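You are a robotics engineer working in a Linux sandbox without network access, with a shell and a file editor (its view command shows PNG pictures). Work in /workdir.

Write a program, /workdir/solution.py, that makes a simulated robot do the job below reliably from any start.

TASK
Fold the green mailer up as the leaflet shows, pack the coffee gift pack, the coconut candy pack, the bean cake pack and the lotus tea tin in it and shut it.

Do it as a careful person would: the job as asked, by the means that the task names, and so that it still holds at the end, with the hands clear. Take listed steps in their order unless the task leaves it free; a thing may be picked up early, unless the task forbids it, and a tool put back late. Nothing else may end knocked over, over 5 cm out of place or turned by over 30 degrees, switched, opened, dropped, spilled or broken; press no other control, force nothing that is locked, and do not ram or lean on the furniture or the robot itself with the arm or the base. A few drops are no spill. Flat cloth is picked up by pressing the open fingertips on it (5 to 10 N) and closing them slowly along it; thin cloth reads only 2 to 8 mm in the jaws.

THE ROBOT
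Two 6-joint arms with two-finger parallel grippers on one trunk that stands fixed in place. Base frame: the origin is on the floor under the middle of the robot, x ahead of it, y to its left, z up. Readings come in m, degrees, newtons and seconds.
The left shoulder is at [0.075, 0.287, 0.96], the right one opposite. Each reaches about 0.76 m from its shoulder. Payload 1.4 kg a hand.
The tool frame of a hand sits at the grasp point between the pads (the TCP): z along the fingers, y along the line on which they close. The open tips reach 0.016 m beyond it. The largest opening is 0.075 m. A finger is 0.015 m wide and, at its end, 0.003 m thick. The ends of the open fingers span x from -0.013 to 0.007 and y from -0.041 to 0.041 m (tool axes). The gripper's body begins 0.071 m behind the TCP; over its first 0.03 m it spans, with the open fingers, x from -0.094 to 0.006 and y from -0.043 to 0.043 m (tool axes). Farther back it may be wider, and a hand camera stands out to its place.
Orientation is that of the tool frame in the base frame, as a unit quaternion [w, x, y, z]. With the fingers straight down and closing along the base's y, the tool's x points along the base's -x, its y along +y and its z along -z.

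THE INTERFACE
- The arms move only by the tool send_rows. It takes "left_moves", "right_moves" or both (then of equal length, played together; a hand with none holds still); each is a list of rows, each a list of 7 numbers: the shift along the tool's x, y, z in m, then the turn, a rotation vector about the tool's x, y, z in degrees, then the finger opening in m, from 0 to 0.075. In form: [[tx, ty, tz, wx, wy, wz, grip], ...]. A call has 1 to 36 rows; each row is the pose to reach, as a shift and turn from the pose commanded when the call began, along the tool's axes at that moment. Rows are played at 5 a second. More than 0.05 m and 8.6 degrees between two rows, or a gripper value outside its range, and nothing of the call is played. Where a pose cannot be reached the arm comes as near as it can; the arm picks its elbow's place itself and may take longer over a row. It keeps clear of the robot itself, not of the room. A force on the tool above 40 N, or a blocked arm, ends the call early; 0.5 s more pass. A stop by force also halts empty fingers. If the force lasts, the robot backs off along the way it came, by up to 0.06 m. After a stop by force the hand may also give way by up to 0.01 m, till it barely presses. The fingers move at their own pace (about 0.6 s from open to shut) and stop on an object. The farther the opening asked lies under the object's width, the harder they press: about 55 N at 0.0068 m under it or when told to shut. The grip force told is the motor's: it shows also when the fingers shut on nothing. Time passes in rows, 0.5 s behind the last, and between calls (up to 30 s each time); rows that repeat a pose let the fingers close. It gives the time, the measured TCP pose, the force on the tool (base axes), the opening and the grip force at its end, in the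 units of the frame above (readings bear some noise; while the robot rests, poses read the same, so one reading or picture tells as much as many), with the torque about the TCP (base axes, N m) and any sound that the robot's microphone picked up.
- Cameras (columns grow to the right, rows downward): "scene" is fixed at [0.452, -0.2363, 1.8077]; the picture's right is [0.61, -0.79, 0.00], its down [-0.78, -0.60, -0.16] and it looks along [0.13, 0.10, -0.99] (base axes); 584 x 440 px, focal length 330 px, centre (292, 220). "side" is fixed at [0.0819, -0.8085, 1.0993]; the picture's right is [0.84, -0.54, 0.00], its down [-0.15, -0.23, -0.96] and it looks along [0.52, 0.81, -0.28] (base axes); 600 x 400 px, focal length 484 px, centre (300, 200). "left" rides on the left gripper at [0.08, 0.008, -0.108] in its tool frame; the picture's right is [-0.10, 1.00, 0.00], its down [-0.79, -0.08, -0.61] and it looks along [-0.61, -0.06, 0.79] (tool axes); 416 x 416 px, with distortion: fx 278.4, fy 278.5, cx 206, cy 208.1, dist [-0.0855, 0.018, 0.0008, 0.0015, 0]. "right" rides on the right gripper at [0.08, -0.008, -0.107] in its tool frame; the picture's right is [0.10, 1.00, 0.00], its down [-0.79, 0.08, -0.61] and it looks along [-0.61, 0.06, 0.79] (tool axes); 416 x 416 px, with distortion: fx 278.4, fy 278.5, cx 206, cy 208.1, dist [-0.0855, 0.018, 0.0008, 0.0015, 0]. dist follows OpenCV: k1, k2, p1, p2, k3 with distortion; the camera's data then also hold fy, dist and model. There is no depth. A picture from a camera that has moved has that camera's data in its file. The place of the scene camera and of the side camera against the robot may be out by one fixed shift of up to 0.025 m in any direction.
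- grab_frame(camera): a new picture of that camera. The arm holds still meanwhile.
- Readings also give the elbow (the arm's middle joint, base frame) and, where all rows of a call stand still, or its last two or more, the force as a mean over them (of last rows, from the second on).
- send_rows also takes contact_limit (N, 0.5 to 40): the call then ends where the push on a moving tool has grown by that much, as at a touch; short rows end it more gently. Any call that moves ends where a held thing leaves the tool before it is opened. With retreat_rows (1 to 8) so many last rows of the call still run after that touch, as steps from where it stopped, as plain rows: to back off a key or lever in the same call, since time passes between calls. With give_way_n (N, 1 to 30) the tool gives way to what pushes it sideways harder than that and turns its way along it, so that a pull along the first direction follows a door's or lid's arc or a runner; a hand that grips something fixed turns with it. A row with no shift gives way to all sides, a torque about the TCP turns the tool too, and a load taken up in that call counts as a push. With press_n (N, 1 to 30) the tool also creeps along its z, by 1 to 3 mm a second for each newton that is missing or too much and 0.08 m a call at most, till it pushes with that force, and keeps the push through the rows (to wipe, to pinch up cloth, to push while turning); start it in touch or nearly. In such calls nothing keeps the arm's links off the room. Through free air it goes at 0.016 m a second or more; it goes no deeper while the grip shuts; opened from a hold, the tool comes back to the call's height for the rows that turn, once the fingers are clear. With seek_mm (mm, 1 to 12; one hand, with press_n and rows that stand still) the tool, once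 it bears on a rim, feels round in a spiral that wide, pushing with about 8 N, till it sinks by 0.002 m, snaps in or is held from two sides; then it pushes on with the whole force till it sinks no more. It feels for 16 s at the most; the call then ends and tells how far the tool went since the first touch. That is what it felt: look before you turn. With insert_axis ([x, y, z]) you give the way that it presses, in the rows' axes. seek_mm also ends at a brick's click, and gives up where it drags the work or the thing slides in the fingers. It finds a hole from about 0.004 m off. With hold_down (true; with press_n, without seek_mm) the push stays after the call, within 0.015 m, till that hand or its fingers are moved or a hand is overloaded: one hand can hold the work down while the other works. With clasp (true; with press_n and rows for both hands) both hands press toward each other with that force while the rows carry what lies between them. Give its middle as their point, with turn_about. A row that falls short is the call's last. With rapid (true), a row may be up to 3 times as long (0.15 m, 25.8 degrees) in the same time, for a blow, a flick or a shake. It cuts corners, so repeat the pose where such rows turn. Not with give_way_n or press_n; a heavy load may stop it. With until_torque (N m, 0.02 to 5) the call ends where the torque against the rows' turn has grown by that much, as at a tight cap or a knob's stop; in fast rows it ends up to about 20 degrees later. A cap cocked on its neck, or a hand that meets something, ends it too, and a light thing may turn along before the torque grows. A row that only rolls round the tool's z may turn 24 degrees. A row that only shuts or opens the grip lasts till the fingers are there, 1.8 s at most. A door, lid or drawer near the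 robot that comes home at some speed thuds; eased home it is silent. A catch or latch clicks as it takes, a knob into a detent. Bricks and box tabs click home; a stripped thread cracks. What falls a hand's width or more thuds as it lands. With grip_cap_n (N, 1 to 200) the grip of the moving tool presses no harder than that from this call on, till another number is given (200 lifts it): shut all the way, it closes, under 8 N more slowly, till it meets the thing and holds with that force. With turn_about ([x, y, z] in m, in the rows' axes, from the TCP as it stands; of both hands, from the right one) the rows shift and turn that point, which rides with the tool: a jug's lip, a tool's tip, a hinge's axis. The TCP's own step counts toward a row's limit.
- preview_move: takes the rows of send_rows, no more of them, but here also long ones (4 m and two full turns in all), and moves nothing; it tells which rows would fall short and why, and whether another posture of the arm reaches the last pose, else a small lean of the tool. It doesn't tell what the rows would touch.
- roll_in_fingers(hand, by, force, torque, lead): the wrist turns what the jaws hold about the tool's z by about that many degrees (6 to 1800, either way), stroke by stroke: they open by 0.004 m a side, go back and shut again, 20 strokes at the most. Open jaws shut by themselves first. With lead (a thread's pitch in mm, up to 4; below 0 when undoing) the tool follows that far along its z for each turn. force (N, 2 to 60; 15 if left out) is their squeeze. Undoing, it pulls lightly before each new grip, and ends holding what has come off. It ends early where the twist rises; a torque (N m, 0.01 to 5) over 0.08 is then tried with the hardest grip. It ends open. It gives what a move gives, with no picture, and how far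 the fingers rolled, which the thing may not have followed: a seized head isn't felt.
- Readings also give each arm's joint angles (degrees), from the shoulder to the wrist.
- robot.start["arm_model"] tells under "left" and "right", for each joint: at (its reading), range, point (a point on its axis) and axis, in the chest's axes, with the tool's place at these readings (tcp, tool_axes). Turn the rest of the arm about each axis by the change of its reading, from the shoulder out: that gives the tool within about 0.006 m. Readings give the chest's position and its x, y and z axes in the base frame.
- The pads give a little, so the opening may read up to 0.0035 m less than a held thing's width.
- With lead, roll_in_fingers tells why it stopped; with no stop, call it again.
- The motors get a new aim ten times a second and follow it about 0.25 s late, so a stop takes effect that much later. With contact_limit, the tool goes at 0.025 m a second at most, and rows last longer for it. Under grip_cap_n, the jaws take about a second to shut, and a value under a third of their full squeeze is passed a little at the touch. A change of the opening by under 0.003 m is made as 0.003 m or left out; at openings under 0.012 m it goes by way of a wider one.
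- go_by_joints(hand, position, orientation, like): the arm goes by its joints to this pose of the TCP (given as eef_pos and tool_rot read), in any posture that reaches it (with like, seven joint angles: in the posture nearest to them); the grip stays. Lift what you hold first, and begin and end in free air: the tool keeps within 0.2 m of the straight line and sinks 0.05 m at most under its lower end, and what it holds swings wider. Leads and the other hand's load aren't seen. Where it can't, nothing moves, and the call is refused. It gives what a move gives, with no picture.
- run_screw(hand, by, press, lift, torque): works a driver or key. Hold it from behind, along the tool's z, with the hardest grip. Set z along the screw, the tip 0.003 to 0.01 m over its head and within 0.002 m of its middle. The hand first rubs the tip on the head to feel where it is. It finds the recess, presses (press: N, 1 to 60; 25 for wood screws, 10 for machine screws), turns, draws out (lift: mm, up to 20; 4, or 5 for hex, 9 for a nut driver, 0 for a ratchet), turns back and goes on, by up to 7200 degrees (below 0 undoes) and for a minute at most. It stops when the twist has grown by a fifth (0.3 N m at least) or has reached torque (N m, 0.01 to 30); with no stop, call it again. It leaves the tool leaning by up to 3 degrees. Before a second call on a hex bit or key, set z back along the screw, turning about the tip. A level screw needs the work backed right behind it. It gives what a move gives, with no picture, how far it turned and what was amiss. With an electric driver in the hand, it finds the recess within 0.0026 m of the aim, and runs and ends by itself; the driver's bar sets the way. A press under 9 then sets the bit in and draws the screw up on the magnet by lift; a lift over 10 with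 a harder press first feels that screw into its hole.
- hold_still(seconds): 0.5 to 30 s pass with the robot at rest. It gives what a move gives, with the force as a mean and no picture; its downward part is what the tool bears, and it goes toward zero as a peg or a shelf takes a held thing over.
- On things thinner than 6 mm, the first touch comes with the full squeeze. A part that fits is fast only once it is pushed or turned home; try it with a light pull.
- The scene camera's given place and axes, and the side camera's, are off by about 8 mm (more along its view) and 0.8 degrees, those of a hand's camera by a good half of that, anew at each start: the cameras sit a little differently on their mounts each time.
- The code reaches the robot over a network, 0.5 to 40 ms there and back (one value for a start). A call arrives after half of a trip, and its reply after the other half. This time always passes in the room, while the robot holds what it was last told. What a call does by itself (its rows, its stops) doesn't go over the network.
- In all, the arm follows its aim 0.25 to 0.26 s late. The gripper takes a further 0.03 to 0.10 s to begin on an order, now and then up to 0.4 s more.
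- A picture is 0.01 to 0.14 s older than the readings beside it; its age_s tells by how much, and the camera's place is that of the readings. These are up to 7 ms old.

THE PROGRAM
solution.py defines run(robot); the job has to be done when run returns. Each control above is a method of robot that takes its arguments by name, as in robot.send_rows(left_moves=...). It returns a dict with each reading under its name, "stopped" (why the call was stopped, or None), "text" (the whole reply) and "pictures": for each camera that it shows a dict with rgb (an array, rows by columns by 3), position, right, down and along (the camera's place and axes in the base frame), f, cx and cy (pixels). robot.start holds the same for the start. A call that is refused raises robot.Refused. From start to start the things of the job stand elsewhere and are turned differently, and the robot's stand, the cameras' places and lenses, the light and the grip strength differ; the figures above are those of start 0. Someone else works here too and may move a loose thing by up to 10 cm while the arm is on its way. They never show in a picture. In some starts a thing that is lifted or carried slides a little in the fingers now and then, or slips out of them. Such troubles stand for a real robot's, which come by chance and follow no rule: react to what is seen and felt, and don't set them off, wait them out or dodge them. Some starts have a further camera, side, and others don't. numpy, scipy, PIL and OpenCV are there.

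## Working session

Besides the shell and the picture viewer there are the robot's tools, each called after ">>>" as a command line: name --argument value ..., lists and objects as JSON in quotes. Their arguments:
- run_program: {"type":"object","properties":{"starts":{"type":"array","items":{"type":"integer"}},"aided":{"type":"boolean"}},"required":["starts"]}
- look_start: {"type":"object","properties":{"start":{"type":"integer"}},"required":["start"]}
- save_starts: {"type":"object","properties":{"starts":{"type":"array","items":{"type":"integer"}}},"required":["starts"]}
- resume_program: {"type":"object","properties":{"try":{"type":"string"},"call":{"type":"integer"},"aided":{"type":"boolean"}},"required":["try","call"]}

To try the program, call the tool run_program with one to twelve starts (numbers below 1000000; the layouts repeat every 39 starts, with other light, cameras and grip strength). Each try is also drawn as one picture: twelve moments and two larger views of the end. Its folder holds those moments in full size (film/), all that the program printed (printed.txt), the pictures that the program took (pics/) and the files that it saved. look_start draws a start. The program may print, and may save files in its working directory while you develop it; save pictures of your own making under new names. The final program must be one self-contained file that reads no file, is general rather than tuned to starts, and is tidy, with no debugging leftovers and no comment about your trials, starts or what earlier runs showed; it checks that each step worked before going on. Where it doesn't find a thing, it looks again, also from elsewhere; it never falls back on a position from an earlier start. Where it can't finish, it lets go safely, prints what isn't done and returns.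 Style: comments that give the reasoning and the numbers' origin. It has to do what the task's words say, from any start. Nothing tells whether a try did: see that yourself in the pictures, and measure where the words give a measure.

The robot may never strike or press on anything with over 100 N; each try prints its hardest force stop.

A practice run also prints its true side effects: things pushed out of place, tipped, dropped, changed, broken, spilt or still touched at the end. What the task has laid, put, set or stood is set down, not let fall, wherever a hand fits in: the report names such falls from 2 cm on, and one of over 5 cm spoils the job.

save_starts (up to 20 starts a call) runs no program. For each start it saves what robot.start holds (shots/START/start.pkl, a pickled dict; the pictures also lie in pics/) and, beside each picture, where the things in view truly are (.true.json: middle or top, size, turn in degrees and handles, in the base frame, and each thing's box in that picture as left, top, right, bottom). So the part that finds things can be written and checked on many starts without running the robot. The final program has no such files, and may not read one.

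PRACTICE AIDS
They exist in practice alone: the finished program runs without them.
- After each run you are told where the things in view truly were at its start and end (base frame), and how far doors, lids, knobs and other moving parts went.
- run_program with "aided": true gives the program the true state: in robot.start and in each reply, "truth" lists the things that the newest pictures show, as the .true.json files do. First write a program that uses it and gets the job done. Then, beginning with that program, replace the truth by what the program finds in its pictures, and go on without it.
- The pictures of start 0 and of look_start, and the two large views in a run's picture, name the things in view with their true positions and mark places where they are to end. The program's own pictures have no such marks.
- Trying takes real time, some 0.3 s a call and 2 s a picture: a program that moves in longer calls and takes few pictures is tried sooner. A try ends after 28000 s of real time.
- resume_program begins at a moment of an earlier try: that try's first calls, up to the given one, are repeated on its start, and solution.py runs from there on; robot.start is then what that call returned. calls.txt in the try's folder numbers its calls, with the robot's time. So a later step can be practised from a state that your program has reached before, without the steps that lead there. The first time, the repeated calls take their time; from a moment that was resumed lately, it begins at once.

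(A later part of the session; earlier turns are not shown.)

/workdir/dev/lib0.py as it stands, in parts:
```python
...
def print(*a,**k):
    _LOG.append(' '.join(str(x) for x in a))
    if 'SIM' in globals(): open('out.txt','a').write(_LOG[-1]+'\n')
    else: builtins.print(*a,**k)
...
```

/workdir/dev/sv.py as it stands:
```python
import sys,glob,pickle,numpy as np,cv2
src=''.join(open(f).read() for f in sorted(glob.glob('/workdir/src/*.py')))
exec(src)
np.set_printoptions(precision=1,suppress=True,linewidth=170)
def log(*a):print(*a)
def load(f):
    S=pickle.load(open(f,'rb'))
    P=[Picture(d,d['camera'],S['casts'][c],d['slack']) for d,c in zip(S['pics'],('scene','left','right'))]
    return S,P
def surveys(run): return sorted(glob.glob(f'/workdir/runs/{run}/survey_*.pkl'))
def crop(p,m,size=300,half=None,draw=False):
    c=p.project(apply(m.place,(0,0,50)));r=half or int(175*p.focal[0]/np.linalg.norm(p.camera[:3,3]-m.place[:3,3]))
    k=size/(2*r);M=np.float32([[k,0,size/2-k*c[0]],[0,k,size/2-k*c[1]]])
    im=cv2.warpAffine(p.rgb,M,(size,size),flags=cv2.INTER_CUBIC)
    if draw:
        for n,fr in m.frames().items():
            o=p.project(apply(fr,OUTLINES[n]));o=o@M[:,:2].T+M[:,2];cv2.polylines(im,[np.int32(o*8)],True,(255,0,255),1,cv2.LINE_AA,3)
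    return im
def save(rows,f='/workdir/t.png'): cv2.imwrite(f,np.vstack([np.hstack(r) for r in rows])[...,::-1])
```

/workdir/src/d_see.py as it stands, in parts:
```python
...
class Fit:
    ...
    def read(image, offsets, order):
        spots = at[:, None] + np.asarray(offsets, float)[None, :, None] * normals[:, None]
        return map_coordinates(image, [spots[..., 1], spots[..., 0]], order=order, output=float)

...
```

>>> run_program --starts '[36,27,29,26,28,4]' --aided true

```text
start 36: the program ran to its end; ended at 1162 s after 729 calls; force stops 0; side effects: gift box on the floor; picture: runs/083_start36/film.png
truly, at the start (base frame, m): green mailer middle [0.478, -0.119, 0.721], turned -112.0 degrees; coffee gift pack middle [0.41, 0.221, 0.731], turned -78.0 degrees; green mailer inside top [0.482, -0.12, 0.723], turned -112.0 degrees; coconut candy pack middle [0.41, -0.427, 0.729], turned -94.0 degrees; bean cake pack middle [0.559, 0.215, 0.729], turned -79.0 degrees; lotus tea tin middle [0.535, -0.43, 0.73], turned -38.0 degrees; green mailer right inner wall middle [0.404, -0.3, 0.721], turned to 0.0 degrees (shut 90.0, open 0.0); green mailer right wall top middle [0.416, -0.271, 0.721], turned to 0.0 degrees (shut 90.0, open 0.0); green mailer right outer wall middle [0.428, -0.241, 0.721], turned to -0.0 degrees (shut 90.0, open 0.0); green mailer right back ear middle [0.509, -0.266, 0.721], turned to 0.0 degrees (shut 90.0, open 0.0); green mailer right front ear middle [0.353, -0.202, 0.721], turned to -0.0 degrees (shut 90.0, open 0.0); green mailer right lid wing middle [0.593, -0.288, 0.721], turned to 0.0 degrees (shut 90.0, open 0.0); green mailer left front ear middle [0.448, 0.029, 0.721], turned to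 -0.0 degrees (shut 90.0, open 0.0); green mailer back wall middle [0.558, -0.151, 0.721], turned to -0.0 degrees (shut 90.0, open 0.0); green mailer front wall middle [0.4, -0.086, 0.721], turned to 0.0 degrees (shut 90.0, open 0.0); green mailer lid middle [0.635, -0.183, 0.721], turned to -0.0 degrees (shut 90.0, open 0.0)
truly, at the end (base frame, m): green mailer middle [0.211, -0.258, 0.001], turned 24.0 degrees; coffee gift pack middle [0.408, -0.073, 0.741], turned -78.0 degrees; green mailer inside top [0.209, -0.255, 0.003], turned 24.0 degrees; coconut candy pack middle [0.41, -0.427, 0.729], turned -94.0 degrees; bean cake pack middle [0.559, 0.215, 0.729], turned -79.0 degrees; lotus tea tin middle [0.535, -0.43, 0.73], turned -38.0 degrees
truly, parts that move: green mailer right inner wall turns from 90 (shut) to 0 (open) degrees: 0 at the start, 0 to 109.4 on the way, 97.7 at the end; green mailer right wall top turns from 90 (shut) to 0 (open) degrees: 0 at the start, 0 to 98 on the way, 81.5 at the end; green mailer right outer wall turns from 90 (shut) to 0 (open) degrees: -0 at the start, -0 to 90.6 on the way, 89.6 at the end; green mailer right back ear turns from 90 (shut) to 0 (open) degrees: 0 at the start, -26.8 to 168.4 on the way, 89.5 at the end; green mailer right front ear turns from 90 (shut) to 0 (open) degrees: -0 at the start, -43.5 to 167.9 on the way, 89.5 at the end; green mailer right lid wing turns from 90 (shut) to 0 (open) degrees: 0 at the start, 0 to 0.8 on the way, 0.2 at the end; green mailer left front ear turns from 90 (shut) to 0 (open) degrees: -0 at the start, -21.8 to 168.6 on the way, 89.5 at the end; green mailer back wall turns from 90 (shut) to 0 (open) degrees: -0 at the start, -0 to 147.7 on the way, 89.9 at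 the end
Setback: the left side flap was not caught.
Setback: the tabs of the left side do not click.
Setback: the tabs of the left side do not click.
Setback: the jaws missed the coffee gift pack.
Setback: the coffee gift pack is not where it was seen.
Setback: the coffee gift pack is not where it was seen.
Setback: the coffee gift pack is not where it was seen.
Setback: the coffee gift pack is not where it was seen.
Setback: the coffee gift pack is not to be seen.
Setback: the coffee gift pack is not where it was seen.
Setback: the coffee gift pack is not where it was seen.
Setback: the coffee gift pack is not where it was seen.
Setback: the coffee gift pack is not where it was seen.
Setback: the coffee gift pack is not where it was seen.
Setback: the coffee gift pack is not where it was seen.
Setback: the coffee gift pack is not where it was seen.
Setback: the jaws missed the coffee gift pack.
Setback: the coffee gift pack is not where it was seen.

start 27: the program ran to its end; ended at 511 s after 302 calls; force stops 0; side effects: none; picture: runs/083_start27/film.png
truly, at the start (base frame, m): green mailer middle [0.349, -0.094, 0.721], turned -55.0 degrees; coffee gift pack middle [0.325, 0.198, 0.731], turned -109.0 degrees; green mailer inside top [0.352, -0.092, 0.723], turned -55.0 degrees; coconut candy pack middle [0.309, -0.476, 0.729], turned -110.0 degrees; bean cake pack middle [0.467, 0.186, 0.729], turned -106.0 degrees; lotus tea tin middle [0.44, -0.43, 0.73], turned 0.0 degrees; green mailer left back ear middle [0.345, 0.056, 0.721], turned to 0.0 degrees (shut 90.0, open 0.0); green mailer left outer wall middle [0.272, 0.014, 0.721], turned to -0.0 degrees (shut 90.0, open 0.0); green mailer left wall top middle [0.253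, 0.04, 0.721], turned to 0.0 degrees (shut 90.0, open 0.0); green mailer left inner wall middle [0.235, 0.066, 0.721], turned to 0.0 degrees (shut 90.0, open 0.0); green mailer left lid wing middle [0.422, 0.097, 0.721], turned to 0.0 degrees (shut 90.0, open 0.0); green mailer back wall middle [0.419, -0.045, 0.721], turned to -0.0 degrees (shut 90.0, open 0.0); green mailer left front ear middle [0.208, -0.041, 0.721], turned to -0.0 degrees (shut 90.0, open 0.0); green mailer lid middle [0.487, 0.004, 0.721], turned to -0.0 degrees (shut 90.0, open 0.0); green mailer right front ear middle [0.352, -0.245, 0.721], turned to -0.0 degrees (shut 90.0, open 0.0); green mailer front wall middle [0.279, -0.144, 0.721], turned to 0.0 degrees (shut 90.0, open 0.0)
truly, at the end (base frame, m): green mailer middle [0.39, -0.128, 0.721], turned -89.0 degrees; coffee gift pack middle [0.395, -0.069, 0.734], turned 178.0 degrees; green mailer inside top [0.394, -0.128, 0.723], turned -89.0 degrees; coconut candy pack middle [0.309, -0.476, 0.729], turned -110.0 degrees; bean cake pack middle [0.467, 0.186, 0.729], turned -106.0 degrees; lotus tea tin middle [0.44, -0.43, 0.73], turned 0.0 degrees; green mailer lid middle [0.448, -0.127, 0.834], turned to -0.0 degrees (shut 90.0, open 0.0); green mailer left wall top middle [0.389, -0.028, 0.78], turned to 81.6 degrees (shut 90.0, open 0.0); green mailer front wall middle [0.333, -0.129, 0.75], turned to 89.2 degrees (shut 90.0, open 0.0); green mailer tuck flap middle [0.45, -0.127, 0.915], turned to -1.2 degrees (shut 90.0, open 0.0); green mailer left lid wing middle [0.444, -0.014, 0.835], turned to 8.2 degrees (shut 90.0, open 0.0); green mailer left inner wall middle [0.389, -0.031, 0.752], turned to 98.1 degrees (shut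 90.0, open 0.0); green mailer left front ear middle [0.357, -0.028, 0.75], turned to 89.5 degrees (shut 90.0, open 0.0); green mailer left outer wall middle [0.389, -0.025, 0.751], turned to 89.6 degrees (shut 90.0, open 0.0); green mailer back wall middle [0.447, -0.127, 0.751], turned to 89.2 degrees (shut 90.0, open 0.0); green mailer left back ear middle [0.421, -0.028, 0.75], turned to 89.5 degrees (shut 90.0, open 0.0)
truly, parts that move: green mailer left back ear turns from 90 (shut) to 0 (open) degrees: 0 at the start, -22.2 to 163 on the way, 89.5 at the end; green mailer left outer wall turns from 90 (shut) to 0 (open) degrees: -0 at the start, -0 to 90.4 on the way, 89.6 at the end; green mailer left wall top turns from 90 (shut) to 0 (open) degrees: 0 at the start, 0 to 98.3 on the way, 81.6 at the end; green mailer left inner wall turns from 90 (shut) to 0 (open) degrees: 0 at the start, 0 to 119.9 on the way, 98.1 at the end; green mailer left lid wing turns from 90 (shut) to 0 (open) degrees: 0 at the start, 0 to 33.4 on the way, 8.2 at the end; green mailer back wall turns from 90 (shut) to 0 (open) degrees: -0 at the start, -0 to 146.2 on the way, 89.2 at the end; green mailer left front ear turns from 90 (shut) to 0 (open) degrees: -0 at the start, -11.5 to 167.8 on the way, 89.5 at the end; green mailer lid turns from 90 (shut) to 0 (open) degrees: -0 at the start, -11.9 to 6.3 on the way, -0 at the end

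start 29: the program ran to its end; ended at 528 s after 288 calls; force stops 0; side effects: none; picture: runs/083_start29/film.png
truly, at the start (base frame, m): green mailer middle [0.286, -0.133, 0.721], turned -107.0 degrees; coffee gift pack middle [0.272, 0.233, 0.731], turned -106.0 degrees; green mailer inside top [0.29, -0.135, 0.723], turned -107.0 degrees; coconut candy pack middle [0.289, -0.428, 0.729], turned -102.0 degrees; bean cake pack middle [0.388, 0.228, 0.729], turned -62.0 degrees; lotus tea tin middle [0.402, -0.398, 0.73], turned 8.0 degrees; green mailer right back ear middle [0.33, -0.277, 0.721], turned to 0.0 degrees (shut 90.0, open 0.0); green mailer left front ear middle [0.242, 0.011, 0.721], turned to -0.0 degrees (shut 90.0, open 0.0); green mailer right lid wing middle [0.416, -0.292, 0.721], turned to 0.0 degrees (shut 90.0, open 0.0); green mailer left wall top middle [0.334, 0.024, 0.721], turned to 0.0 degrees (shut 90.0, open 0.0); green mailer right inner wall middle [0.229, -0.321, 0.721], turned to 0.0 degrees (shut 90.0, open 0.0); green mailer left inner wall middle [0.344, 0.055, 0.721], turned to 0.0 degrees (shut 90.0, open 0.0); green mailer right wall top middle [0.238, -0.291, 0.721], turned to 0.0 degrees (shut 90.0, open 0.0); green mailer left outer wall middle [0.325, -0.007, 0.721], turned to -0.0 degrees (shut 90.0, open 0.0); green mailer right outer wall middle [0.247, -0.26, 0.721], turned to -0.0 degrees (shut 90.0, open 0.0); green mailer left back ear middle [0.403, -0.039, 0.721], turned to 0.0 degrees (shut 90.0, open 0.0)
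truly, at the end (base frame, m): green mailer middle [0.393, -0.086, 0.721], turned -91.0 degrees; coffee gift pack middle [0.272, 0.233, 0.731], turned -106.0 degrees; green mailer inside top [0.397, -0.087, 0.723], turned -91.0 degrees; coconut candy pack middle [0.289, -0.428, 0.729], turned -102.0 degrees; bean cake pack middle [0.388, 0.228, 0.729], turned -62.0 degrees; lotus tea tin middle [0.402, -0.398, 0.73], turned 8.0 degrees; green mailer left lid wing middle [0.479, 0.025, 0.832], turned to 9.3 degrees (shut 90.0, open 0.0); green mailer right lid wing middle [0.478, -0.202, 0.831], turned to 0.1 degrees (shut 90.0, open 0.0); green mailer left front ear middle [0.361, 0.017, 0.751], turned to 84.6 degrees (shut 90.0, open 0.0); green mailer right front ear middle [0.356, -0.189, 0.751], turned to 83.0 degrees (shut 90.0, open 0.0); green mailer tuck flap middle [0.502, -0.089, 0.907], turned to 0.0 degrees (shut 90.0, open 0.0); green mailer left back ear middle [0.435, 0.015, 0.755], turned to 85.3 degrees (shut 90.0, open 0.0); green mailer left wall top middle [0.396, 0.078, 0.722], turned to 0.1 degrees (shut 90.0, open 0.0); green mailer right back ear middle [0.437, -0.205, 0.753], turned to 45.3 degrees (shut 90.0, open 0.0); green mailer left inner wall middle [0.397, 0.11, 0.722], turned to -0.0 degrees (shut 90.0, open 0.0); green mailer left outer wall middle [0.395, 0.046, 0.722], turned to 0.2 degrees (shut 90.0, open 0.0)
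truly, parts that move: green mailer right back ear turns from 90 (shut) to 0 (open) degrees: 0 at the start, -23.6 to 88.6 on the way, 45.3 at the end; green mailer left front ear turns from 90 (shut) to 0 (open) degrees: -0 at the start, -12.3 to 168.9 on the way, 84.6 at the end; green mailer right lid wing turns from 90 (shut) to 0 (open) degrees: 0 at the start, 0 to 0.2 on the way, 0.1 at the end; green mailer left wall top turns from 90 (shut) to 0 (open) degrees: 0 at the start, 0 to 0.1 on the way, 0.1 at the end; green mailer right inner wall turns from 90 (shut) to 0 (open) degrees: 0 at the start, 0 to 0 on the way, -0 at the end; green mailer left inner wall turns from 90 (shut) to 0 (open) degrees: 0 at the start, 0 to 0 on the way, -0 at the end; green mailer right wall top turns from 90 (shut) to 0 (open) degrees: 0 at the start, 0 to 0 on the way, -0 at the end; green mailer left outer wall turns from 90 (shut) to 0 (open) degrees: -0 at the start, -0 to 0.7 on the way, 0.2 at the end

start 26: the program ran to its end; ended at 998 s after 617 calls; force stops 0; side effects: none; picture: runs/083_start26/film.png
truly, at the start (base frame, m): green mailer middle [0.344, 0.065, 0.721], turned -129.0 degrees; coffee gift pack middle [0.269, 0.299, 0.731], turned -86.0 degrees; green mailer inside top [0.347, 0.062, 0.723], turned -129.0 degrees; coconut candy pack middle [0.259, -0.357, 0.729], turned -111.0 degrees; bean cake pack middle [0.389, 0.298, 0.729], turned -87.0 degrees; lotus tea tin middle [0.395, -0.348, 0.73], turned 18.0 degrees; green mailer front wall middle [0.278, 0.118, 0.721], turned to 0.0 degrees (shut 90.0, open 0.0); green mailer left front ear middle [0.358, 0.215, 0.721], turned to -0.0 degrees (shut 90.0, open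 0.0); green mailer left outer wall middle [0.428, 0.167, 0.721], turned to -0.0 degrees (shut 90.0, open 0.0); green mailer right front ear middle [0.2, 0.021, 0.721], turned to -0.0 degrees (shut 90.0, open 0.0); green mailer right back ear middle [0.331, -0.085, 0.721], turned to 0.0 degrees (shut 90.0, open 0.0); green mailer left wall top middle [0.448, 0.193, 0.721], turned to 0.0 degrees (shut 90.0, open 0.0); green mailer right lid wing middle [0.405, -0.131, 0.721], turned to 0.0 degrees (shut 90.0, open 0.0); green mailer right wall top middle [0.24, -0.063, 0.721], turned to 0.0 degrees (shut 90.0, open 0.0); green mailer back wall middle [0.411, 0.011, 0.721], turned to -0.0 degrees (shut 90.0, open 0.0); green mailer right inner wall middle [0.22, -0.088, 0.721], turned to 0.0 degrees (shut 90.0, open 0.0)
truly, at the end (base frame, m): green mailer middle [0.375, 0.014, 0.721], turned -89.0 degrees; coffee gift pack middle [0.383, 0.071, 0.734], turned -6.0 degrees; green mailer inside top [0.379, 0.014, 0.723], turned -89.0 degrees; coconut candy pack middle [0.38, -0.051, 0.732], turned -174.0 degrees; bean cake pack middle [0.358, 0.015, 0.732], turned -89.0 degrees; lotus tea tin middle [0.4, 0.009, 0.733], turned 9.0 degrees; green mailer right wall top middle [0.377, -0.087, 0.78], turned to 81.6 degrees (shut 90.0, open 0.0); green mailer left wall top middle [0.373, 0.114, 0.78], turned to 80.4 degrees (shut 90.0, open 0.0); green mailer right front ear middle [0.345, -0.087, 0.75], turned to 89.5 degrees (shut 90.0, open 0.0); green mailer left front ear middle [0.341, 0.113, 0.75], turned to 89.5 degrees (shut 90.0, open 0.0); green mailer right lid wing middle [0.377, -0.078, 0.756], turned to 90.1 degrees (shut 90.0, open 0.0); green mailer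 right outer wall middle [0.377, -0.09, 0.751], turned to 89.6 degrees (shut 90.0, open 0.0); green mailer left lid wing middle [0.374, 0.106, 0.756], turned to 89.0 degrees (shut 90.0, open 0.0); green mailer right inner wall middle [0.377, -0.083, 0.752], turned to 97.6 degrees (shut 90.0, open 0.0); green mailer left outer wall middle [0.373, 0.117, 0.751], turned to 89.6 degrees (shut 90.0, open 0.0); green mailer left inner wall middle [0.373, 0.11, 0.752], turned to 98.8 degrees (shut 90.0, open 0.0)
truly, parts that move: green mailer front wall turns from 90 (shut) to 0 (open) degrees: 0 at the start, 0 to 149.8 on the way, 89.1 at the end; green mailer left front ear turns from 90 (shut) to 0 (open) degrees: -0 at the start, -11.5 to 168.6 on the way, 89.5 at the end; green mailer left outer wall turns from 90 (shut) to 0 (open) degrees: -0 at the start, -0 to 90.5 on the way, 89.6 at the end; green mailer right front ear turns from 90 (shut) to 0 (open) degrees: -0 at the start, -28.5 to 168.6 on the way, 89.5 at the end; green mailer right back ear turns from 90 (shut) to 0 (open) degrees: 0 at the start, -20.9 to 169 on the way, 89.5 at the end; green mailer left wall top turns from 90 (shut) to 0 (open) degrees: 0 at the start, 0 to 98.6 on the way, 80.4 at the end; green mailer right lid wing turns from 90 (shut) to 0 (open) degrees: 0 at the start, 0 to 169.1 on the way, 90.1 at the end; green mailer right wall top turns from 90 (shut) to 0 (open) degrees: 0 at the start, 0 to 98 on the way, 81.6 at the end
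Setback: the coffee gift pack slipped or met something on its way.
Setback: the coconut candy pack slipped or met something on its way.
Setback: the lotus tea tin slipped or met something on its way.

start 28: the program ran to its end; ended at 971 s after 591 calls; force stops 0; side effects: none; picture: runs/083_start28/film.png
truly, at the start (base frame, m): green mailer middle [0.46, 0.061, 0.721], turned -95.0 degrees; coffee gift pack middle [0.441, 0.362, 0.731], turned -72.0 degrees; green mailer inside top [0.464, 0.061, 0.723], turned -95.0 degrees; coconut candy pack middle [0.434, -0.319, 0.729], turned -67.0 degrees; bean cake pack middle [0.567, 0.338, 0.729], turned -92.0 degrees; lotus tea tin middle [0.55, -0.32, 0.73], turned 23.0 degrees; green mailer right front ear middle [0.365, -0.055, 0.721], turned to -0.0 degrees (shut 90.0, open 0.0); green mailer right wall top middle [0.445, -0.103, 0.721], turned to 0.0 degrees (shut 90.0, open 0.0); green mailer right inner wall middle [0.442, -0.135, 0.721], turned to 0.0 degrees (shut 90.0, open 0.0); green mailer right outer wall middle [0.448, -0.071, 0.721], turned to -0.0 degrees (shut 90.0, open 0.0); green mailer left front ear middle [0.388, 0.193, 0.721], turned to -0.0 degrees (shut 90.0, open 0.0); green mailer front wall middle [0.375, 0.069, 0.721], turned to 0.0 degrees (shut 90.0, open 0.0); green mailer right back ear middle [0.533, -0.071, 0.721], turned to 0.0 degrees (shut 90.0, open 0.0); green mailer left outer wall middle [0.472, 0.193, 0.721], turned to -0.0 degrees (shut 90.0, open 0.0); green mailer left wall top middle [0.475, 0.225, 0.721], turned to 0.0 degrees (shut 90.0, open 0.0); green mailer left inner wall middle [0.478, 0.257, 0.721], turned to 0.0 degrees (shut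 90.0, open 0.0)
truly, at the end (base frame, m): green mailer middle [0.39, -0.007, 0.721], turned -94.0 degrees; coffee gift pack middle [0.406, 0.055, 0.734], turned -9.0 degrees; green mailer inside top [0.394, -0.007, 0.723], turned -94.0 degrees; coconut candy pack middle [0.391, -0.068, 0.732], turned -3.0 degrees; bean cake pack middle [0.371, -0.006, 0.732], turned -94.0 degrees; lotus tea tin middle [0.415, -0.012, 0.733], turned 21.0 degrees; green mailer left wall top middle [0.397, 0.093, 0.78], turned to 84.6 degrees (shut 90.0, open 0.0); green mailer right wall top middle [0.384, -0.107, 0.78], turned to 87.6 degrees (shut 90.0, open 0.0); green mailer left front ear middle [0.365, 0.095, 0.75], turned to 89.5 degrees (shut 90.0, open 0.0); green mailer right front ear middle [0.352, -0.105, 0.75], turned to 89.5 degrees (shut 90.0, open 0.0); green mailer left lid wing middle [0.396, 0.085, 0.756], turned to 89.9 degrees (shut 90.0, open 0.0); green mailer left outer wall middle [0.397, 0.097, 0.751], turned to 89.5 degrees (shut 90.0, open 0.0); green mailer left inner wall middle [0.396, 0.089, 0.752], turned to 94.7 degrees (shut 90.0, open 0.0); green mailer right lid wing middle [0.385, -0.099, 0.756], turned to 88.9 degrees (shut 90.0, open 0.0); green mailer right outer wall middle [0.384, -0.11, 0.751], turned to 89.5 degrees (shut 90.0, open 0.0); green mailer right inner wall middle [0.384, -0.103, 0.751], turned to 91.7 degrees (shut 90.0, open 0.0)
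truly, parts that move: green mailer right front ear turns from 90 (shut) to 0 (open) degrees: -0 at the start, -16.1 to 169.1 on the way, 89.5 at the end; green mailer right wall top turns from 90 (shut) to 0 (open) degrees: 0 at the start, 0 to 98.6 on the way, 87.6 at the end; green mailer right inner wall turns from 90 (shut) to 0 (open) degrees: 0 at the start, 0 to 108.5 on the way, 91.7 at the end; green mailer right outer wall turns from 90 (shut) to 0 (open) degrees: -0 at the start, -0 to 90.6 on the way, 89.5 at the end; green mailer left front ear turns from 90 (shut) to 0 (open) degrees: -0 at the start, -36.3 to 167.5 on the way, 89.5 at the end; green mailer front wall turns from 90 (shut) to 0 (open) degrees: 0 at the start, 0 to 151.6 on the way, 89.1 at the end; green mailer right back ear turns from 90 (shut) to 0 (open) degrees: 0 at the start, -24.5 to 167.6 on the way, 89.5 at the end; green mailer left outer wall turns from 90 (shut) to 0 (open) degrees: -0 at the start, -0 to 90.6 on the way, 89.5 at the end
Setback: the coffee gift pack is not where it was seen.
Setback: the coffee gift pack is not where it was seen.
Setback: the coffee gift pack is not where it was seen.

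start 4: the program ran to its end; ended at 816 s after 503 calls; force stops 0; side effects: none; picture: runs/083_start4/film.png
truly, at the start (base frame, m): green mailer middle [0.405, 0.083, 0.721], turned -101.0 degrees; coffee gift pack middle [0.311, 0.37, 0.731], turned -67.0 degrees; green mailer inside top [0.409, 0.082, 0.723], turned -101.0 degrees; coconut candy pack middle [0.337, -0.3, 0.729], turned -104.0 degrees; bean cake pack middle [0.467, 0.365, 0.729], turned -89.0 degrees; lotus tea tin middle [0.439, -0.321, 0.73], turned 7.0 degrees; green mailer left front ear middle [0.346, 0.221, 0.721], turned to -0.0 degrees (shut 90.0, open 0.0); green mailer left outer wall middle [0.43, 0.213, 0.721], turned to -0.0 degrees (shut 90.0, open 0.0); green mailer left wall top middle [0.436, 0.245, 0.721], turned to 0.0 degrees (shut 90.0, open 0.0); green mailer right inner wall middle [0.369, -0.111, 0.721], turned to 0.0 degrees (shut 90.0, open 0.0); green mailer left inner wall middle [0.442, 0.276, 0.721], turned to 0.0 degrees (shut 90.0, open 0.0); green mailer right wall top middle [0.375, -0.079, 0.721], turned to 0.0 degrees (shut 90.0, open 0.0); green mailer right front ear middle [0.299, -0.024, 0.721], turned to -0.0 degrees (shut 90.0, open 0.0); green mailer right outer wall middle [0.381, -0.048, 0.721], turned to -0.0 degrees (shut 90.0, open 0.0); green mailer front wall middle [0.322, 0.098, 0.721], turned to 0.0 degrees (shut 90.0, open 0.0); green mailer left back ear middle [0.511, 0.189, 0.721], turned to 0.0 degrees (shut 90.0, open 0.0)
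truly, at the end (base frame, m): green mailer middle [0.392, -0.002, 0.721], turned -91.0 degrees; coffee gift pack middle [0.4, 0.054, 0.734], turned -6.0 degrees; green mailer inside top [0.396, -0.002, 0.723], turned -91.0 degrees; coconut candy pack middle [0.396, -0.066, 0.732], turned -175.0 degrees; bean cake pack middle [0.373, -0.004, 0.732], turned -90.0 degrees; lotus tea tin middle [0.423, -0.007, 0.733], turned 8.0 degrees; green mailer right wall top middle [0.39, -0.102, 0.78], turned to 81.9 degrees (shut 90.0, open 0.0); green mailer left wall top middle [0.395, 0.098, 0.78], turned to 81.6 degrees (shut 90.0, open 0.0); green mailer right front ear middle [0.358, -0.101, 0.75], turned to 89.5 degrees (shut 90.0, open 0.0); green mailer left front ear middle [0.363, 0.099, 0.75], turned to 89.5 degrees (shut 90.0, open 0.0); green mailer right lid wing middle [0.39, -0.094, 0.756], turned to 89.0 degrees (shut 90.0, open 0.0); green mailer right outer wall middle [0.39, -0.106, 0.751], turned to 89.6 degrees (shut 90.0, open 0.0); green mailer right inner wall middle [0.39, -0.098, 0.752], turned to 97.3 degrees (shut 90.0, open 0.0); green mailer left lid wing middle [0.395, 0.09, 0.756], turned to 89.0 degrees (shut 90.0, open 0.0); green mailer left outer wall middle [0.395, 0.101, 0.751], turned to 89.6 degrees (shut 90.0, open 0.0); green mailer left inner wall middle [0.395, 0.094, 0.752], turned to 97.6 degrees (shut 90.0, open 0.0)
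truly, parts that move: green mailer left front ear turns from 90 (shut) to 0 (open) degrees: -0 at the start, -27 to 169 on the way, 89.5 at the end; green mailer left outer wall turns from 90 (shut) to 0 (open) degrees: -0 at the start, -0 to 90.6 on the way, 89.6 at the end; green mailer left wall top turns from 90 (shut) to 0 (open) degrees: 0 at the start, 0 to 96.6 on the way, 81.6 at the end; green mailer right inner wall turns from 90 (shut) to 0 (open) degrees: 0 at the start, 0 to 111.7 on the way, 97.3 at the end; green mailer left inner wall turns from 90 (shut) to 0 (open) degrees: 0 at the start, 0 to 112.9 on the way, 97.6 at the end; green mailer right wall top turns from 90 (shut) to 0 (open) degrees: 0 at the start, 0 to 98.6 on the way, 81.9 at the end; green mailer right front ear turns from 90 (shut) to 0 (open) degrees: -0 at the start, -10.5 to 167.6 on the way, 89.5 at the end; green mailer right outer wall turns from 90 (shut) to 0 (open) degrees: -0 at the start, -0 to 90.6 on the way, 89.6 at the end
```

```bash
cd /workdir; cat > dev/g.sh <<'E'
#!/bin/bash
# g.sh RUN from-regex lines [width]
sed -n "/$2/,\$p" /workdir/runs/$1/out.txt | sed -E 's/ (rt|lt|ri|li|ro|lo|lw|rw|back|front|[lr][fb]e)=(8[0-9]|9[0-9])//g; s/\| est\(.*//; s/ t0\)/)/g; s/ +/ /g; s/^ ?([0-9]+) [0-9]+s/\1/; s/array//g; s/(\.[0-9])[0-9]{4,}/\1/g' | grep -vE '^ +~|^ +\^|^checkpoint|press 1(38|43|47)|^Traceback|try: exp|in run$|in experiment$' | head -${3:-40} | cut -c1-${4:-150}
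E
chmod +x dev/g.sh; dev/g.sh 083_start27 'inside fit' 22; echo; dev/g.sh 083_start29 '== front' 34; echo; dev/g.sh 083_start36 '== ears' 50
```

```text
148 == front and back wall up | l[-103 157 262] r[-102 -163 263] | lw=9 lfe=-12 rfe=-12 box(387 -88 0 y-1) 
 est {'front': 85, 'back': 80, 'lid': 2}
156 stroke | l[-57 53 37] r[ 16 -99 16] | lfe=-12 rfe=-12 box(390 -88 0 y-1) 
161 ear | l[-57 53 37] r[ 57 -64 23] | rbe=43 lfe=-12 back=67 rfe=-12 box(390 -87 0 y-1) 
166 ear | l[-57 53 37] r[-43 -70 14] | rfe=168 lfe=-12 rbe=43 back=67 box(390 -87 1 y-1) 
178 stroke | l[16 96 17] r[-55 -57 37] | lbe=77 lfe=-12 rbe=43 box(389 -90 0 y-2) 
183 ear | l[55 64 22] r[-55 -57 37] | lbe=37 back=63 lw=9 lfe=-12 box(389 -90 0 y-2) 
188 ear | l[-46 68 14] r[-55 -57 37] | lfe=169 lbe=37 rbe=43 box(389 -89 1 y-2) 
fits 86,65,-0:1038/109 85,65,-0:849/108
 left back ear 39 0.42
 left front ear 87 0.51
 right back ear 45 0.47
 right front ear 93 0.58
207 stroke | l[-57 52 37] r[ 14 -95 14] | rbe=78 lbe=37 box(393 -87 1 y-1) 
212 ear | l[-57 52 37] r[ 59 -66 23] | rbe=43 back=63 box(393 -87 0 y-1) 
224 stroke | l[13 98 15] r[-57 -56 39] | lbe=76 rbe=43 box(389 -88 1 y-2) 
229 ear | l[48 66 16] r[-57 -56 39] | lbe=166 back=76 lw=9 rbe=43 box(391 -89 0 y-2) 
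fits 87,76,0:882/42 87,76,0:882/42
 left back ear 87 0.49
 left front ear 87 0.48
 right back ear 45 0.48
 right front ear 90 0.54
248 stroke | l[-58 54 37] r[ 15 -98 15] | box(392 -87 0 y-1) 
253 ear | l[-57 54 37] r[ 58 -64 24] | rbe=45 back=66 box(392 -87 0 y-1) 
fits 88,67,-1:910/46 88,67,-1:910/46
 left back ear 87 0.56
 left front ear 87 0.47
 right back ear 48 0.45
 right front ear 90 0.55
272 stroke | l[-59 54 37] r[ 12 -98 14] | box(392 -87 0 y-1) 
277 ear | l[-59 55 37] r[ 57 -66 24] | rbe=45 back=74 box(393 -87 0 y-1) 
fits 89,74,0:901/37 89,74,0:901/37
 left back ear 87 0.50
 left front ear 87 0.50

241 == ears in | l[-108 162 264] r[-101 -163 262] | lw=8 tf=-1 box(379 -98 0 y0) 
 est {'back': 77, 'lid': -1, 'left front ear': 87, 'left back ear': 87, 'right back ear': 87}
248 tipped | l[114 73 98] r[ -18 -239 8] | lw=4 tf=-1 back=75 box(383 -98 15 y0 t15) 
250 under | l[113 77 97] r[ -17 -213 21] | lw=4 ri=3 rt=3 ro=5 tf=-1 back=73 box(381 -91 14 y0 t14) 
254 right up | l[ 59 75 115] r[ -21 -109 106] | lw=4 ri=6 rt=7 tf=-1 box(381 -95 1 y1) 
confirm the right side flap was not caught 128.0
257 right over | l[ 59 75 115] r[-16 -79 30] | lw=4 ri=56 box(381 -95 0 y1) 
261 rolled gap 9.5 | l[ 59 74 115] r[-20 -97 37] | lw=4 rt=69 ri=109 lid=1 box(380 -95 0 y0) 
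 !! 264 heard click, click
265 down gap 18.2 | l[ 59 74 115] r[ -24 -100 31] | lw=5 ri=100 lid=1 box(379 -94 0 y-1) 
268 side | l[ 59 74 115] r[-20 -80 84] | lw=4 lid=1 tf=-1 box(380 -95 1 y0) 
271 first side | l[ 65 166 111] r[-19 -80 84] | lw=7 box(379 -98 0 y0) 
279 tipped | l[-19 238 7] r[-43 -56 64] | box(381 -96 15 y0 t14) 
281 under | l[-15 214 19] r[-44 -60 63] | li=4 lt=4 lo=5 box(382 -102 14 y0 t13) 
285 left up | l[-21 137 92] r[-56 -57 38] | li=6 lt=6 lo=65 lw=9 box(380 -100 1 y-1 t1) 
confirm the left side flap was not caught -114.0
SETBACK the left side flap was not caught
fits -1,10,0:852/67 -1,10,0:853/66 -1,10,0:853/66 -1,10,1:868/44 -1,10,1:776/242
 !! 309 stopped stopped in row 23 (left hand): the held thing left the tool; the commanded pose is now the measured one
311 left over | l[-6 79 38] r[-56 -56 38] | li=71 box(382 -104 0 y-3) 
315 rolled gap 9.2 | l[-22 94 39] r[-56 -56 38] | lt=64 li=116 box(382 -103 1 y-3) 
319 down gap 16.8 | l[-22 98 41] r[-56 -57 38] | lt=72 li=108 box(382 -104 0 y-3) 
323 rolled gap 9.2 | l[-25 93 42] r[-56 -57 38] | lt=64 li=116 box(382 -104 0 y-3) 
327 down gap 17.0 | l[-23 99 42] r[-56 -57 38] | lt=74 li=106 box(383 -104 0 y-3) 
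331 rolled gap 9.2 | l[-22 93 42] r[-56 -57 38] | lt=67 li=113 box(383 -104 0 y-2) 
335 down gap 16.8 | l[-21 99 42] r[-55 -57 38] | lt=74 li=106 box(383 -104 0 y-2) 
338 side | l[-25 81 83] r[-55 -57 38] | li=66 lt=50 lw=58 lo=54 box(383 -104 1 y-2) 
SETBACK the tabs of the left side do not click
fits -1,41,-1:809/277 -1,41,-1:814/277 -1,43,-0:782/202 -1,13,-1:797/272 -1,44,-0:899/121
364 left over | l[-9 80 64] r[-58 -53 39] | li=60 lt=60 lo=52 lw=72 box(380 -102 0 y-1) 
 !! 367 stopped stopped in row 9 (left hand): the held thing left the tool; the commanded pose is now the measured one
369 rolled gap 0.0 | l[-8 86 46] r[-56 -53 39] | lfe=114 li=66 lo=32 lt=49 box(384 -104 0 y-2) 
373 down gap 0.0 | l[-3 76 46] r[-53 -54 39] | lfe=128 li=65 lo=32 lt=48 box(390 -108 1 y-5) 
 !! 376 stopped stopped in row 6 (left hand): the held thing left the tool; the commanded pose is now the measured one
378 rolled gap 0.0 | l[-10 83 42] r[-53 -55 39] | lfe=125 li=64 lo=32 lt=46 box(388 -106 0 y-3) 
382 down gap 0.0 | l[-10 83 44] r[-51 -55 39] | lfe=134 li=63 lo=32 lt=45 box(391 -108 0 y-4) 
 !! 385 stopped stopped in row 6 (left hand): the held thing left the tool; the commanded pose is now the measured one
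387 rolled gap 0.0 | l[-11 86 41] r[-51 -56 39] | lfe=124 li=61 lo=32 lt=44 box(390 -108 0 y-3) 
391 down gap 0.0 | l[-16 97 44] r[-51 -56 39] | lfe=127 li=60 lo=31 lt=43 box(390 -108 0 y-3) 
394 side | l[-19 79 85] r[-51 -56 39] | li=52 lw=61 lt=37 lo=29 box(390 -107 1 y-3) 
SETBACK the tabs of the left side do not click
fits -1,54,-0:934/165 -1,54,-1:928/171 -1,55,-1:929/155 -1,54,-0:929/175 -1,58,-0:991/141
420 left over | l[-14 78 31] r[-56 -53 39] | lt=66 box(390 -107 1 y-2) 
424 rolled gap 9.0 | l[-22 98 39] r[-55 -54 39] | lt=60 li=120 box(390 -107 0 y-2) 
 !! 427 heard click, click
428 down gap 17.7 | l[-23 101 37] r[-55 -54 39] | li=101 box(390 -107 0 y-2) 
431 side | l[-21 77 87] r[-55 -54 39] | lt=78 li=101 box(390 -107 1 y-2) 
fits -1,59,0:1177/47 -1,59,0:1177/47
442 == side walls locked | l[-111 154 263] r[ -99 -169 261] | lt=78 tf=-1 li=101 box(389 -104 0 y-1) 
 est {'lid': -1, 'left wing': 59, 'right wing': 0}
```

```bash
cd /workdir && tail -12 runs/083_start27/out.txt | cut -c1-170; echo; dev/g.sh 083_start36 '== side walls' 44 130 | tail -42; echo;  dev/g.sh 083_start28 '== side walls' 26 130 | tail -24; grep -hE "^ *[0-9]+ +[0-9]+s (left|right) up|^confirm" runs/08[23]_*/out.txt | sed -E 's/.*s (left|right) up.*\| l(\[[^]]*\]) r(\[[^]]*\]).* ([lr]o=[0-9]+).*/\1 \2 \3 \4/; s/confirm the (.{9}).* /\1 /' | cut -c1-50 | tr '\n' ';'
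```

```text
       ~~~~^^^^^^
  File "solution.py", line 1688, in all_packed
    half.travel(next((view for view in views if half.worker.solve(view)[2] > 2), views[-1]))
    ~~~~~~~~~~~^^^^^^^^^^^^^^^^^^^^^^^^^^^^^^^^^^^^^^^^^^^^^^^^^^^^^^^^^^^^^^^^^^^^^^^^^^^^^
  File "solution.py", line 914, in travel
    if aim and not self.body.travel(**{arm.side: aim}):
                   ~~~~~~~~~~~~~~~~^^^^^^^^^^^^^^^^^^^
  File "solution.py", line 526, in travel
    raise Failed(f'the {side} hand cannot reach where it is needed')
<run_path>.Failed: the left hand cannot reach where it is needed

end: calls 302 pics 95 clock 510.9 real 583

found coffee gift pack [422. 216.] -80.0
seen coffee gift pack [424. 214.] -76.0 [2.3 1.6]
451 grip 41.8 | l[ 11 325 -2] | lt=78 li=101 lid=-1 box(389 -104 0 y-1) 
457 set down | l[31 19 57] | li=100 lid=2 tf=-1 coff(-5 114 70 y4 t9) box(414 -198 0 y-5) 
462 pushed | l[12 11 45] | lt=79 li=101 lw=78 tf=-1 coff(-4 117 22 y0 t96) box(422 -208 14 y-3 t6) 
inside fit 0 121 [0. 0.]
 inside coffee gift pack 0.60 (([-27.2, -63.3]), -96.0)
468 packed | l[-21 7 188] | lt=79 li=101 lw=78 tf=-1 coff(5 113 160 y2 t84) box(267 -104 127 y-89 t23) 
 !! 469 heard thud
 !! 471 right hand out of reach, appro row 11 (row 11: the arm would meet the robot's body; short by 0.015 m and 4.0 degrees)
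 !! 472 right hand out of reach, appro row 1 (row 1: the arm would meet the robot's body; short by 0.012 m and 3.0 degrees)
 !! 473 right hand out of reach, appro row 1 (row 1: the arm would meet the robot's body; short by 0.02 m and 4.0 degrees)
 !! 474 right hand out of reach, appro row 1 (row 1: the arm would meet the robot's body; short by 0.02 m and 4.0 degrees)
475 grip 50.5 | r[ 77 -106 156] | tf=-1 rw=1 lw=78 lt=78 coff(-16 115 21 y-1 t90) coco(327 22 9 y-19) box(304 -117 -2 y-75 t10) 
SETBACK the jaws missed the coffee gift pack
 !! 477 right hand out of reach, appro row 1 (row 1: the arm would meet the robot's body; short by 0.01 m and 0.0 degrees)
 !! 478 right hand out of reach, appro row 1 (row 1: the arm would meet the robot's body; short by 0.003 m and 1.0 degrees)
inside fit 2 101 [ 6.4 -0.4]
 inside coffee gift pack 0.26 None
486 packed | r[-30 26 189] | tf=-1 lw=78 lt=78 rw=1 li=101 coff(-14 115 21 y-2 t90) coco(327 16 9 y-20) box(304 -117 -2 y-74 t10) 
found coffee gift pack [424. -74.] 100.0
seen coffee gift pack [ 418. -110.] -78.0 [ 34.4 -12.2]
SETBACK the coffee gift pack is not where it was seen
inside fit 46 60 [-1.8 -4.6]
 inside coffee gift pack 0.52 None
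502 packed | r[-27 24 189] | tf=-1 lw=78 lt=78 li=101 coff(-18 122 21 y-2 t90) coco(323 23 9 y-20) box(299 -123 -2 y-74 t8) 
found coffee gift pack [322. 144.] 88.0
SETBACK the coffee gift pack is not where it was seen
inside fit 45 57 [-1.8 -3.6]
 inside coffee gift pack 0.53 None
518 packed | r[-29 25 188] | tf=-1 lw=78 lt=78 li=101 coff(-16 122 21 y-3 t90) coco(323 17 9 y-21) box(299 -123 -3 y-73 t9) 
found coffee gift pack [412. -70.] -78.0
seen coffee gift pack [ 440. -104.] -76.0 [43.7 5.7]
SETBACK the coffee gift pack is not where it was seen
inside fit 46 54 [0.5 1.9]
 inside coffee gift pack 0.52 None
534 packed | r[-28 22 189] | tf=-1 lw=78 lt=78 li=101 coff(-30 116 21 y1 t90) coco(319 50 9 y-14) box(305 -122 -1 y-80 t7) 
found coffee gift pack [352. -52.] -174.0
SETBACK the coffee gift pack is not where it was seen
inside fit 46 51 [-3.9 -1.6]
 inside coffee gift pack 0.54 None
548 packed | r[-30 25 191] | tf=-1 lw=78 lt=78 li=101 coff(-28 117 21 y0 t90) coco(319 45 9 y-15) box(305 -122 -1 y-79 t7) 

found coffee gift pack [430. 370.] -72.0
SETBACK the coffee gift pack is not where it was seen
inside fit 134 0 [2.3 2.6]
338 packed | l[-35 -29 191] | rw=9 box(411 6 0 y-2) 
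found coffee gift pack [430. 370.] -72.0
SETBACK the coffee gift pack is not where it was seen
inside fit 125 0 [-0.1 0.9]
352 packed | l[-33 -25 188] | rw=9 box(411 6 0 y-2) 
found coffee gift pack [428. 370.] -72.0
SETBACK the coffee gift pack is not where it was seen
inside fit 138 0 [-0.3 0. ]
368 packed | l[-30 -23 188] | rw=9 box(411 6 0 y-2) 
found coffee gift pack [430. 370.] -72.0
seen coffee gift pack [428. 372.] -68.0 [-2.5 -1.3]
377 grip 41.6 | | box(411 6 0 y-2) 
383 set down | l[ 2 43 3] | coff(8 47 14 y-1 t1) box(411 6 0 y-2) 
388 pushed | l[ 5 34 12] | coff(11 62 14 y-6) box(411 6 0 y-2) 
inside fit 119 0 [-0.7 -2.1]
 inside coffee gift pack 0.79 (([ 8.8, 60.2]), -8.0)
394 packed | l[-29 -22 190] | rw=9 coff(11 62 14 y-6) box(411 6 0 y-2) 
found coconut candy pack [ 440. -312.] -68.0
seen coconut candy pack [ 442. -314.] -64.0 [2.6 1.1]
403 grip 37.6 | | rw=9 coff(11 62 14 y-6) box(411 6 0 y-2) 
409 set down | r[ 3 -47 1] | rw=9 coff(11 62 14 y-6) coco(-0 -45 13 y-2) box(411 6 0 y-2) 
right [ 61  74 115] [ -20 -108  108] ro=81;left [-20 109 106] [-56 -57  38] lo=81;left [-22 109 107] [ 58 -74 114] lo=80;right [-58  56  37] [ -18 -140   94] ro=66;left [-20 108 107] [ 56 -74 112] lo=80;right [-56  59  37] [ -18 -139   95] ro=65;left [-20 109 106] [ 58 -75 114] lo=80;right [-57  58  36] [ -20 -108  105] ro=81;right [ 59  75 117] [ -21 -108  107] ro=81;left [-20 138  93] [-54 -58  39] lo=66;lid was n 4345.0;floor doe 6161.0;front wal 2295.0;right [ 57  74 118] [ -19 -109  107] ro=81;right sid 667.0;left [-19 139  93] [-55 -57  37] lo=65;left side 296.0;lid was n 3533.0;floor doe 2191.0;front wal 660.0;right [ 60  74 117] [ -20 -108  106] ro=81;right sid 202.0;left [-21 109 106] [-55 -59  37] lo=80;left side 270.0;lid was n 7098.0;floor doe 2333.0;front wal 446.0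;lid was n 6835.0;front wal 535.0;left [-21 108 105] [ 58 -74 115] lo=81;left side 357.0;right [-56  57  38] [ -22 -108  106] ro=81;right sid 457.0;lid was n 4539.0;floor doe 4165.0;front wal 1244.0;lid was n 3648.0;floor doe 1007.0;front wal 7.0;lid was n 3396.0;front wal 1.0;right [ 59  75 115] [ -21 -109  106] ro=82;right sid 128.0;left [-21 137  92] [-56 -57  38] lo=65;left side -114.0;lid was n 4721.0;floor doe 6070.0;front wal 1841.0;left [-20 107 107] [ 56 -75 115] lo=81;left side 734.0;right [-57  58  37] [ -21 -108  107] ro=83;right sid 632.0;
```

```bash
cd /workdir && ls runs/083_start28/pics | grep png | awk -F_ '$1>=322 && $1<=378' | tr '\n' ' '; dev/g.sh 083_start26 '== side walls' 70 130 | grep -vE "^found|^seen|pushed|inside fit" | head -42; grep -hE "stroke" runs/08[23]_*/out.txt | grep -oE "[lr]be=[0-9]+" | tr '\n' ' '
```

```text
322_scene.png 323_scene.png 325_scene.png 329_scene.png 333_scene.png 336_scene.png 342_scene.png 344_left.png 346_right.png 347_scene.png 349_scene.png 350_scene.png 352_left.png 360_left.png 361_scene.png 363_scene.png 364_scene.png 366_left.png 374_left.png 375_scene.png 377_scene.png 297 == side walls locked | l[-108 161 263] r[-102 -165 263] | lw=12 box(392 -28 0 y1) 
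 est {'lid': 1, 'left wing': 12, 'right wing': -1}
306 grip 42.3 | | lw=12 box(392 -28 0 y1) 
 !! 307 stopped stopped in row 6 (left hand): the held thing left the tool; the commanded pose is now the measured one
SETBACK the coffee gift pack slipped or met something on its way
 inside coffee gift pack 0.11 None
317 packed | r[-32 27 187] | lw=12 box(392 -28 0 y1) 
326 grip 41.7 | | lw=12 box(392 -28 0 y1) 
332 set down | l[ 3 44 2] | lw=12 coff(7 42 14 y-1 t1) box(392 -28 0 y1) 
 inside coffee gift pack 0.38 None
343 packed | l[-34 -10 189] | lw=12 coff(10 57 14 y-7) box(392 -28 0 y1) 
352 grip 37.5 | | coff(10 57 14 y-7) box(392 -28 0 y1) 
 !! 355 stopped stopped in row 5 (right hand): the held thing left the tool; the commanded pose is now the measured one
SETBACK the coconut candy pack slipped or met something on its way
 inside coffee gift pack 0.73 (([ 8.7, 56.2]), -8.0)
 inside coconut candy pack 0.00 None
365 packed | r[-26 25 190] | lw=12 coff(10 57 14 y-7) box(392 -28 0 y1) 
379 grip 37.5 | r[ -9 -142 -3] | coff(9 56 14 y-6) box(437 6 0 y9) 
385 set down | r[ 3 -45 0] | coff(9 56 14 y-6) coco(-1 -46 12 y1) box(437 6 0 y9) 
 inside coffee gift pack 0.77 (([ 7.2, 55.5]), 0.0)
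 inside coconut candy pack 0.34 None
396 packed | r[-32 9 189] | lw=12 coff(9 56 14 y-6) coco(1 -62 12 y4) box(437 6 0 y9) 
407 grip 55.7 | l[ -7 295 -3] | lw=12 coff(9 56 14 y-6) coco(1 -62 12 y4) box(437 6 0 y9) 
413 set down | l[-21 1 2] | coff(9 56 14 y-6) coco(1 -62 12 y4) bean(-17 2 12 y-90) box(437 6 0 y9) 
 inside bean cake pack 0.82 (([-17.9, 2.3]), -82.0)
 inside coffee gift pack 0.32 None
 inside coconut candy pack 0.44 None
420 packed | l[-33 12 184] | lw=12 coff(9 57 14 y-7) coco(1 -62 12 y4) bean(-17 3 12 y-90) box(437 6 0 y9) 
434 grip 40.6 | | coff(9 57 14 y-7) coco(1 -62 12 y4) bean(-17 3 12 y-90) box(437 6 0 y9) 
 !! 435 stopped stopped in row 9 (right hand): the held thing left the tool; the commanded pose is now the measured one
SETBACK the lotus tea tin slipped or met something on its way
 inside bean cake pack 0.91 (([-19.3, 6.5]), -83.0)
 inside coffee gift pack 0.76 (([ 7. , 55.6]), -2.0)
 inside coconut candy pack 0.29 None
 inside lotus tea tin 0.00 None
445 packed | r[-31 11 189] | lw=12 coff(9 57 14 y-7) coco(1 -62 12 y4) bean(-17 3 12 y-90) box(437 6 0 y9) 
454 grip 40.6 | | coff(9 57 14 y-7) coco(1 -62 12 y4) bean(-17 3 12 y-90) box(437 6 0 y9) 
460 set down | r[28 -4 1] | coff(9 57 14 y-7) coco(1 -62 12 y4) bean(-17 3 12 y-90) lotu(24 -5 14 y7) box(437 6 0 y9) 
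 inside bean cake pack 0.78 (([-19.3, 6.6]), -83.0)
 inside coffee gift pack 0.71 (([ 7.4, 55.5]), 0.0)
 inside coconut candy pack 0.45 None
 inside lotus tea tin 0.63 (([21.8, -2.9]), 0.0)
rbe=96 lbe=98 rbe=85 lbe=97 rbe=96 lbe=86 lbe=97 rbe=96 lbe=86 lbe=101 rbe=99 lbe=87 rbe=97 lbe=97 rbe=85 rbe=99 lbe=95 rbe=87 rbe=97 lbe=97 rbe=88 lbe=97 rbe=98 lbe=88 rbe=88 lbe=77 rbe=43 rbe=78 lbe=37 lbe=76 rbe=43 rbe=89 lbe=85 rbe=81 lbe=85 rbe=98 lbe=97 rbe=86 lbe=99 rbe=88 lbe=88 
```

```bash
cd /workdir && python3 - <<'E'
exec(open('/workdir/dev/sv.py').read())
ims=[cv2.imread('runs/083_start28/pics/%s_left.png'%n)[...,::-1] for n in ('352','366')]
for run,idx in (('083_start26',(4,6,7,9)),('083_start4',(4,6)),('083_start28',(9,))):
    fs=surveys(run);print([f[-7:-4] for f in fs])
    for i in idx: ims.append(pickle.load(open(fs[i],'rb'))['pics'][0]['rgb'])
ims=[cv2.resize(i,(380,380)) for i in ims]
save([ims[:3],ims[3:6],ims[6:9]])
E
```

```text
['171', '223', '296', '316', '342', '364', '395', '419', '444', '466', '484', '500', '537', '562', '616']
['151', '203', '275', '301', '327', '351', '373', '390', '427', '452', '502']
['140', '202', '254', '323', '337', '351', '367', '393', '419', '441', '463', '480', '517', '542', '590']
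```

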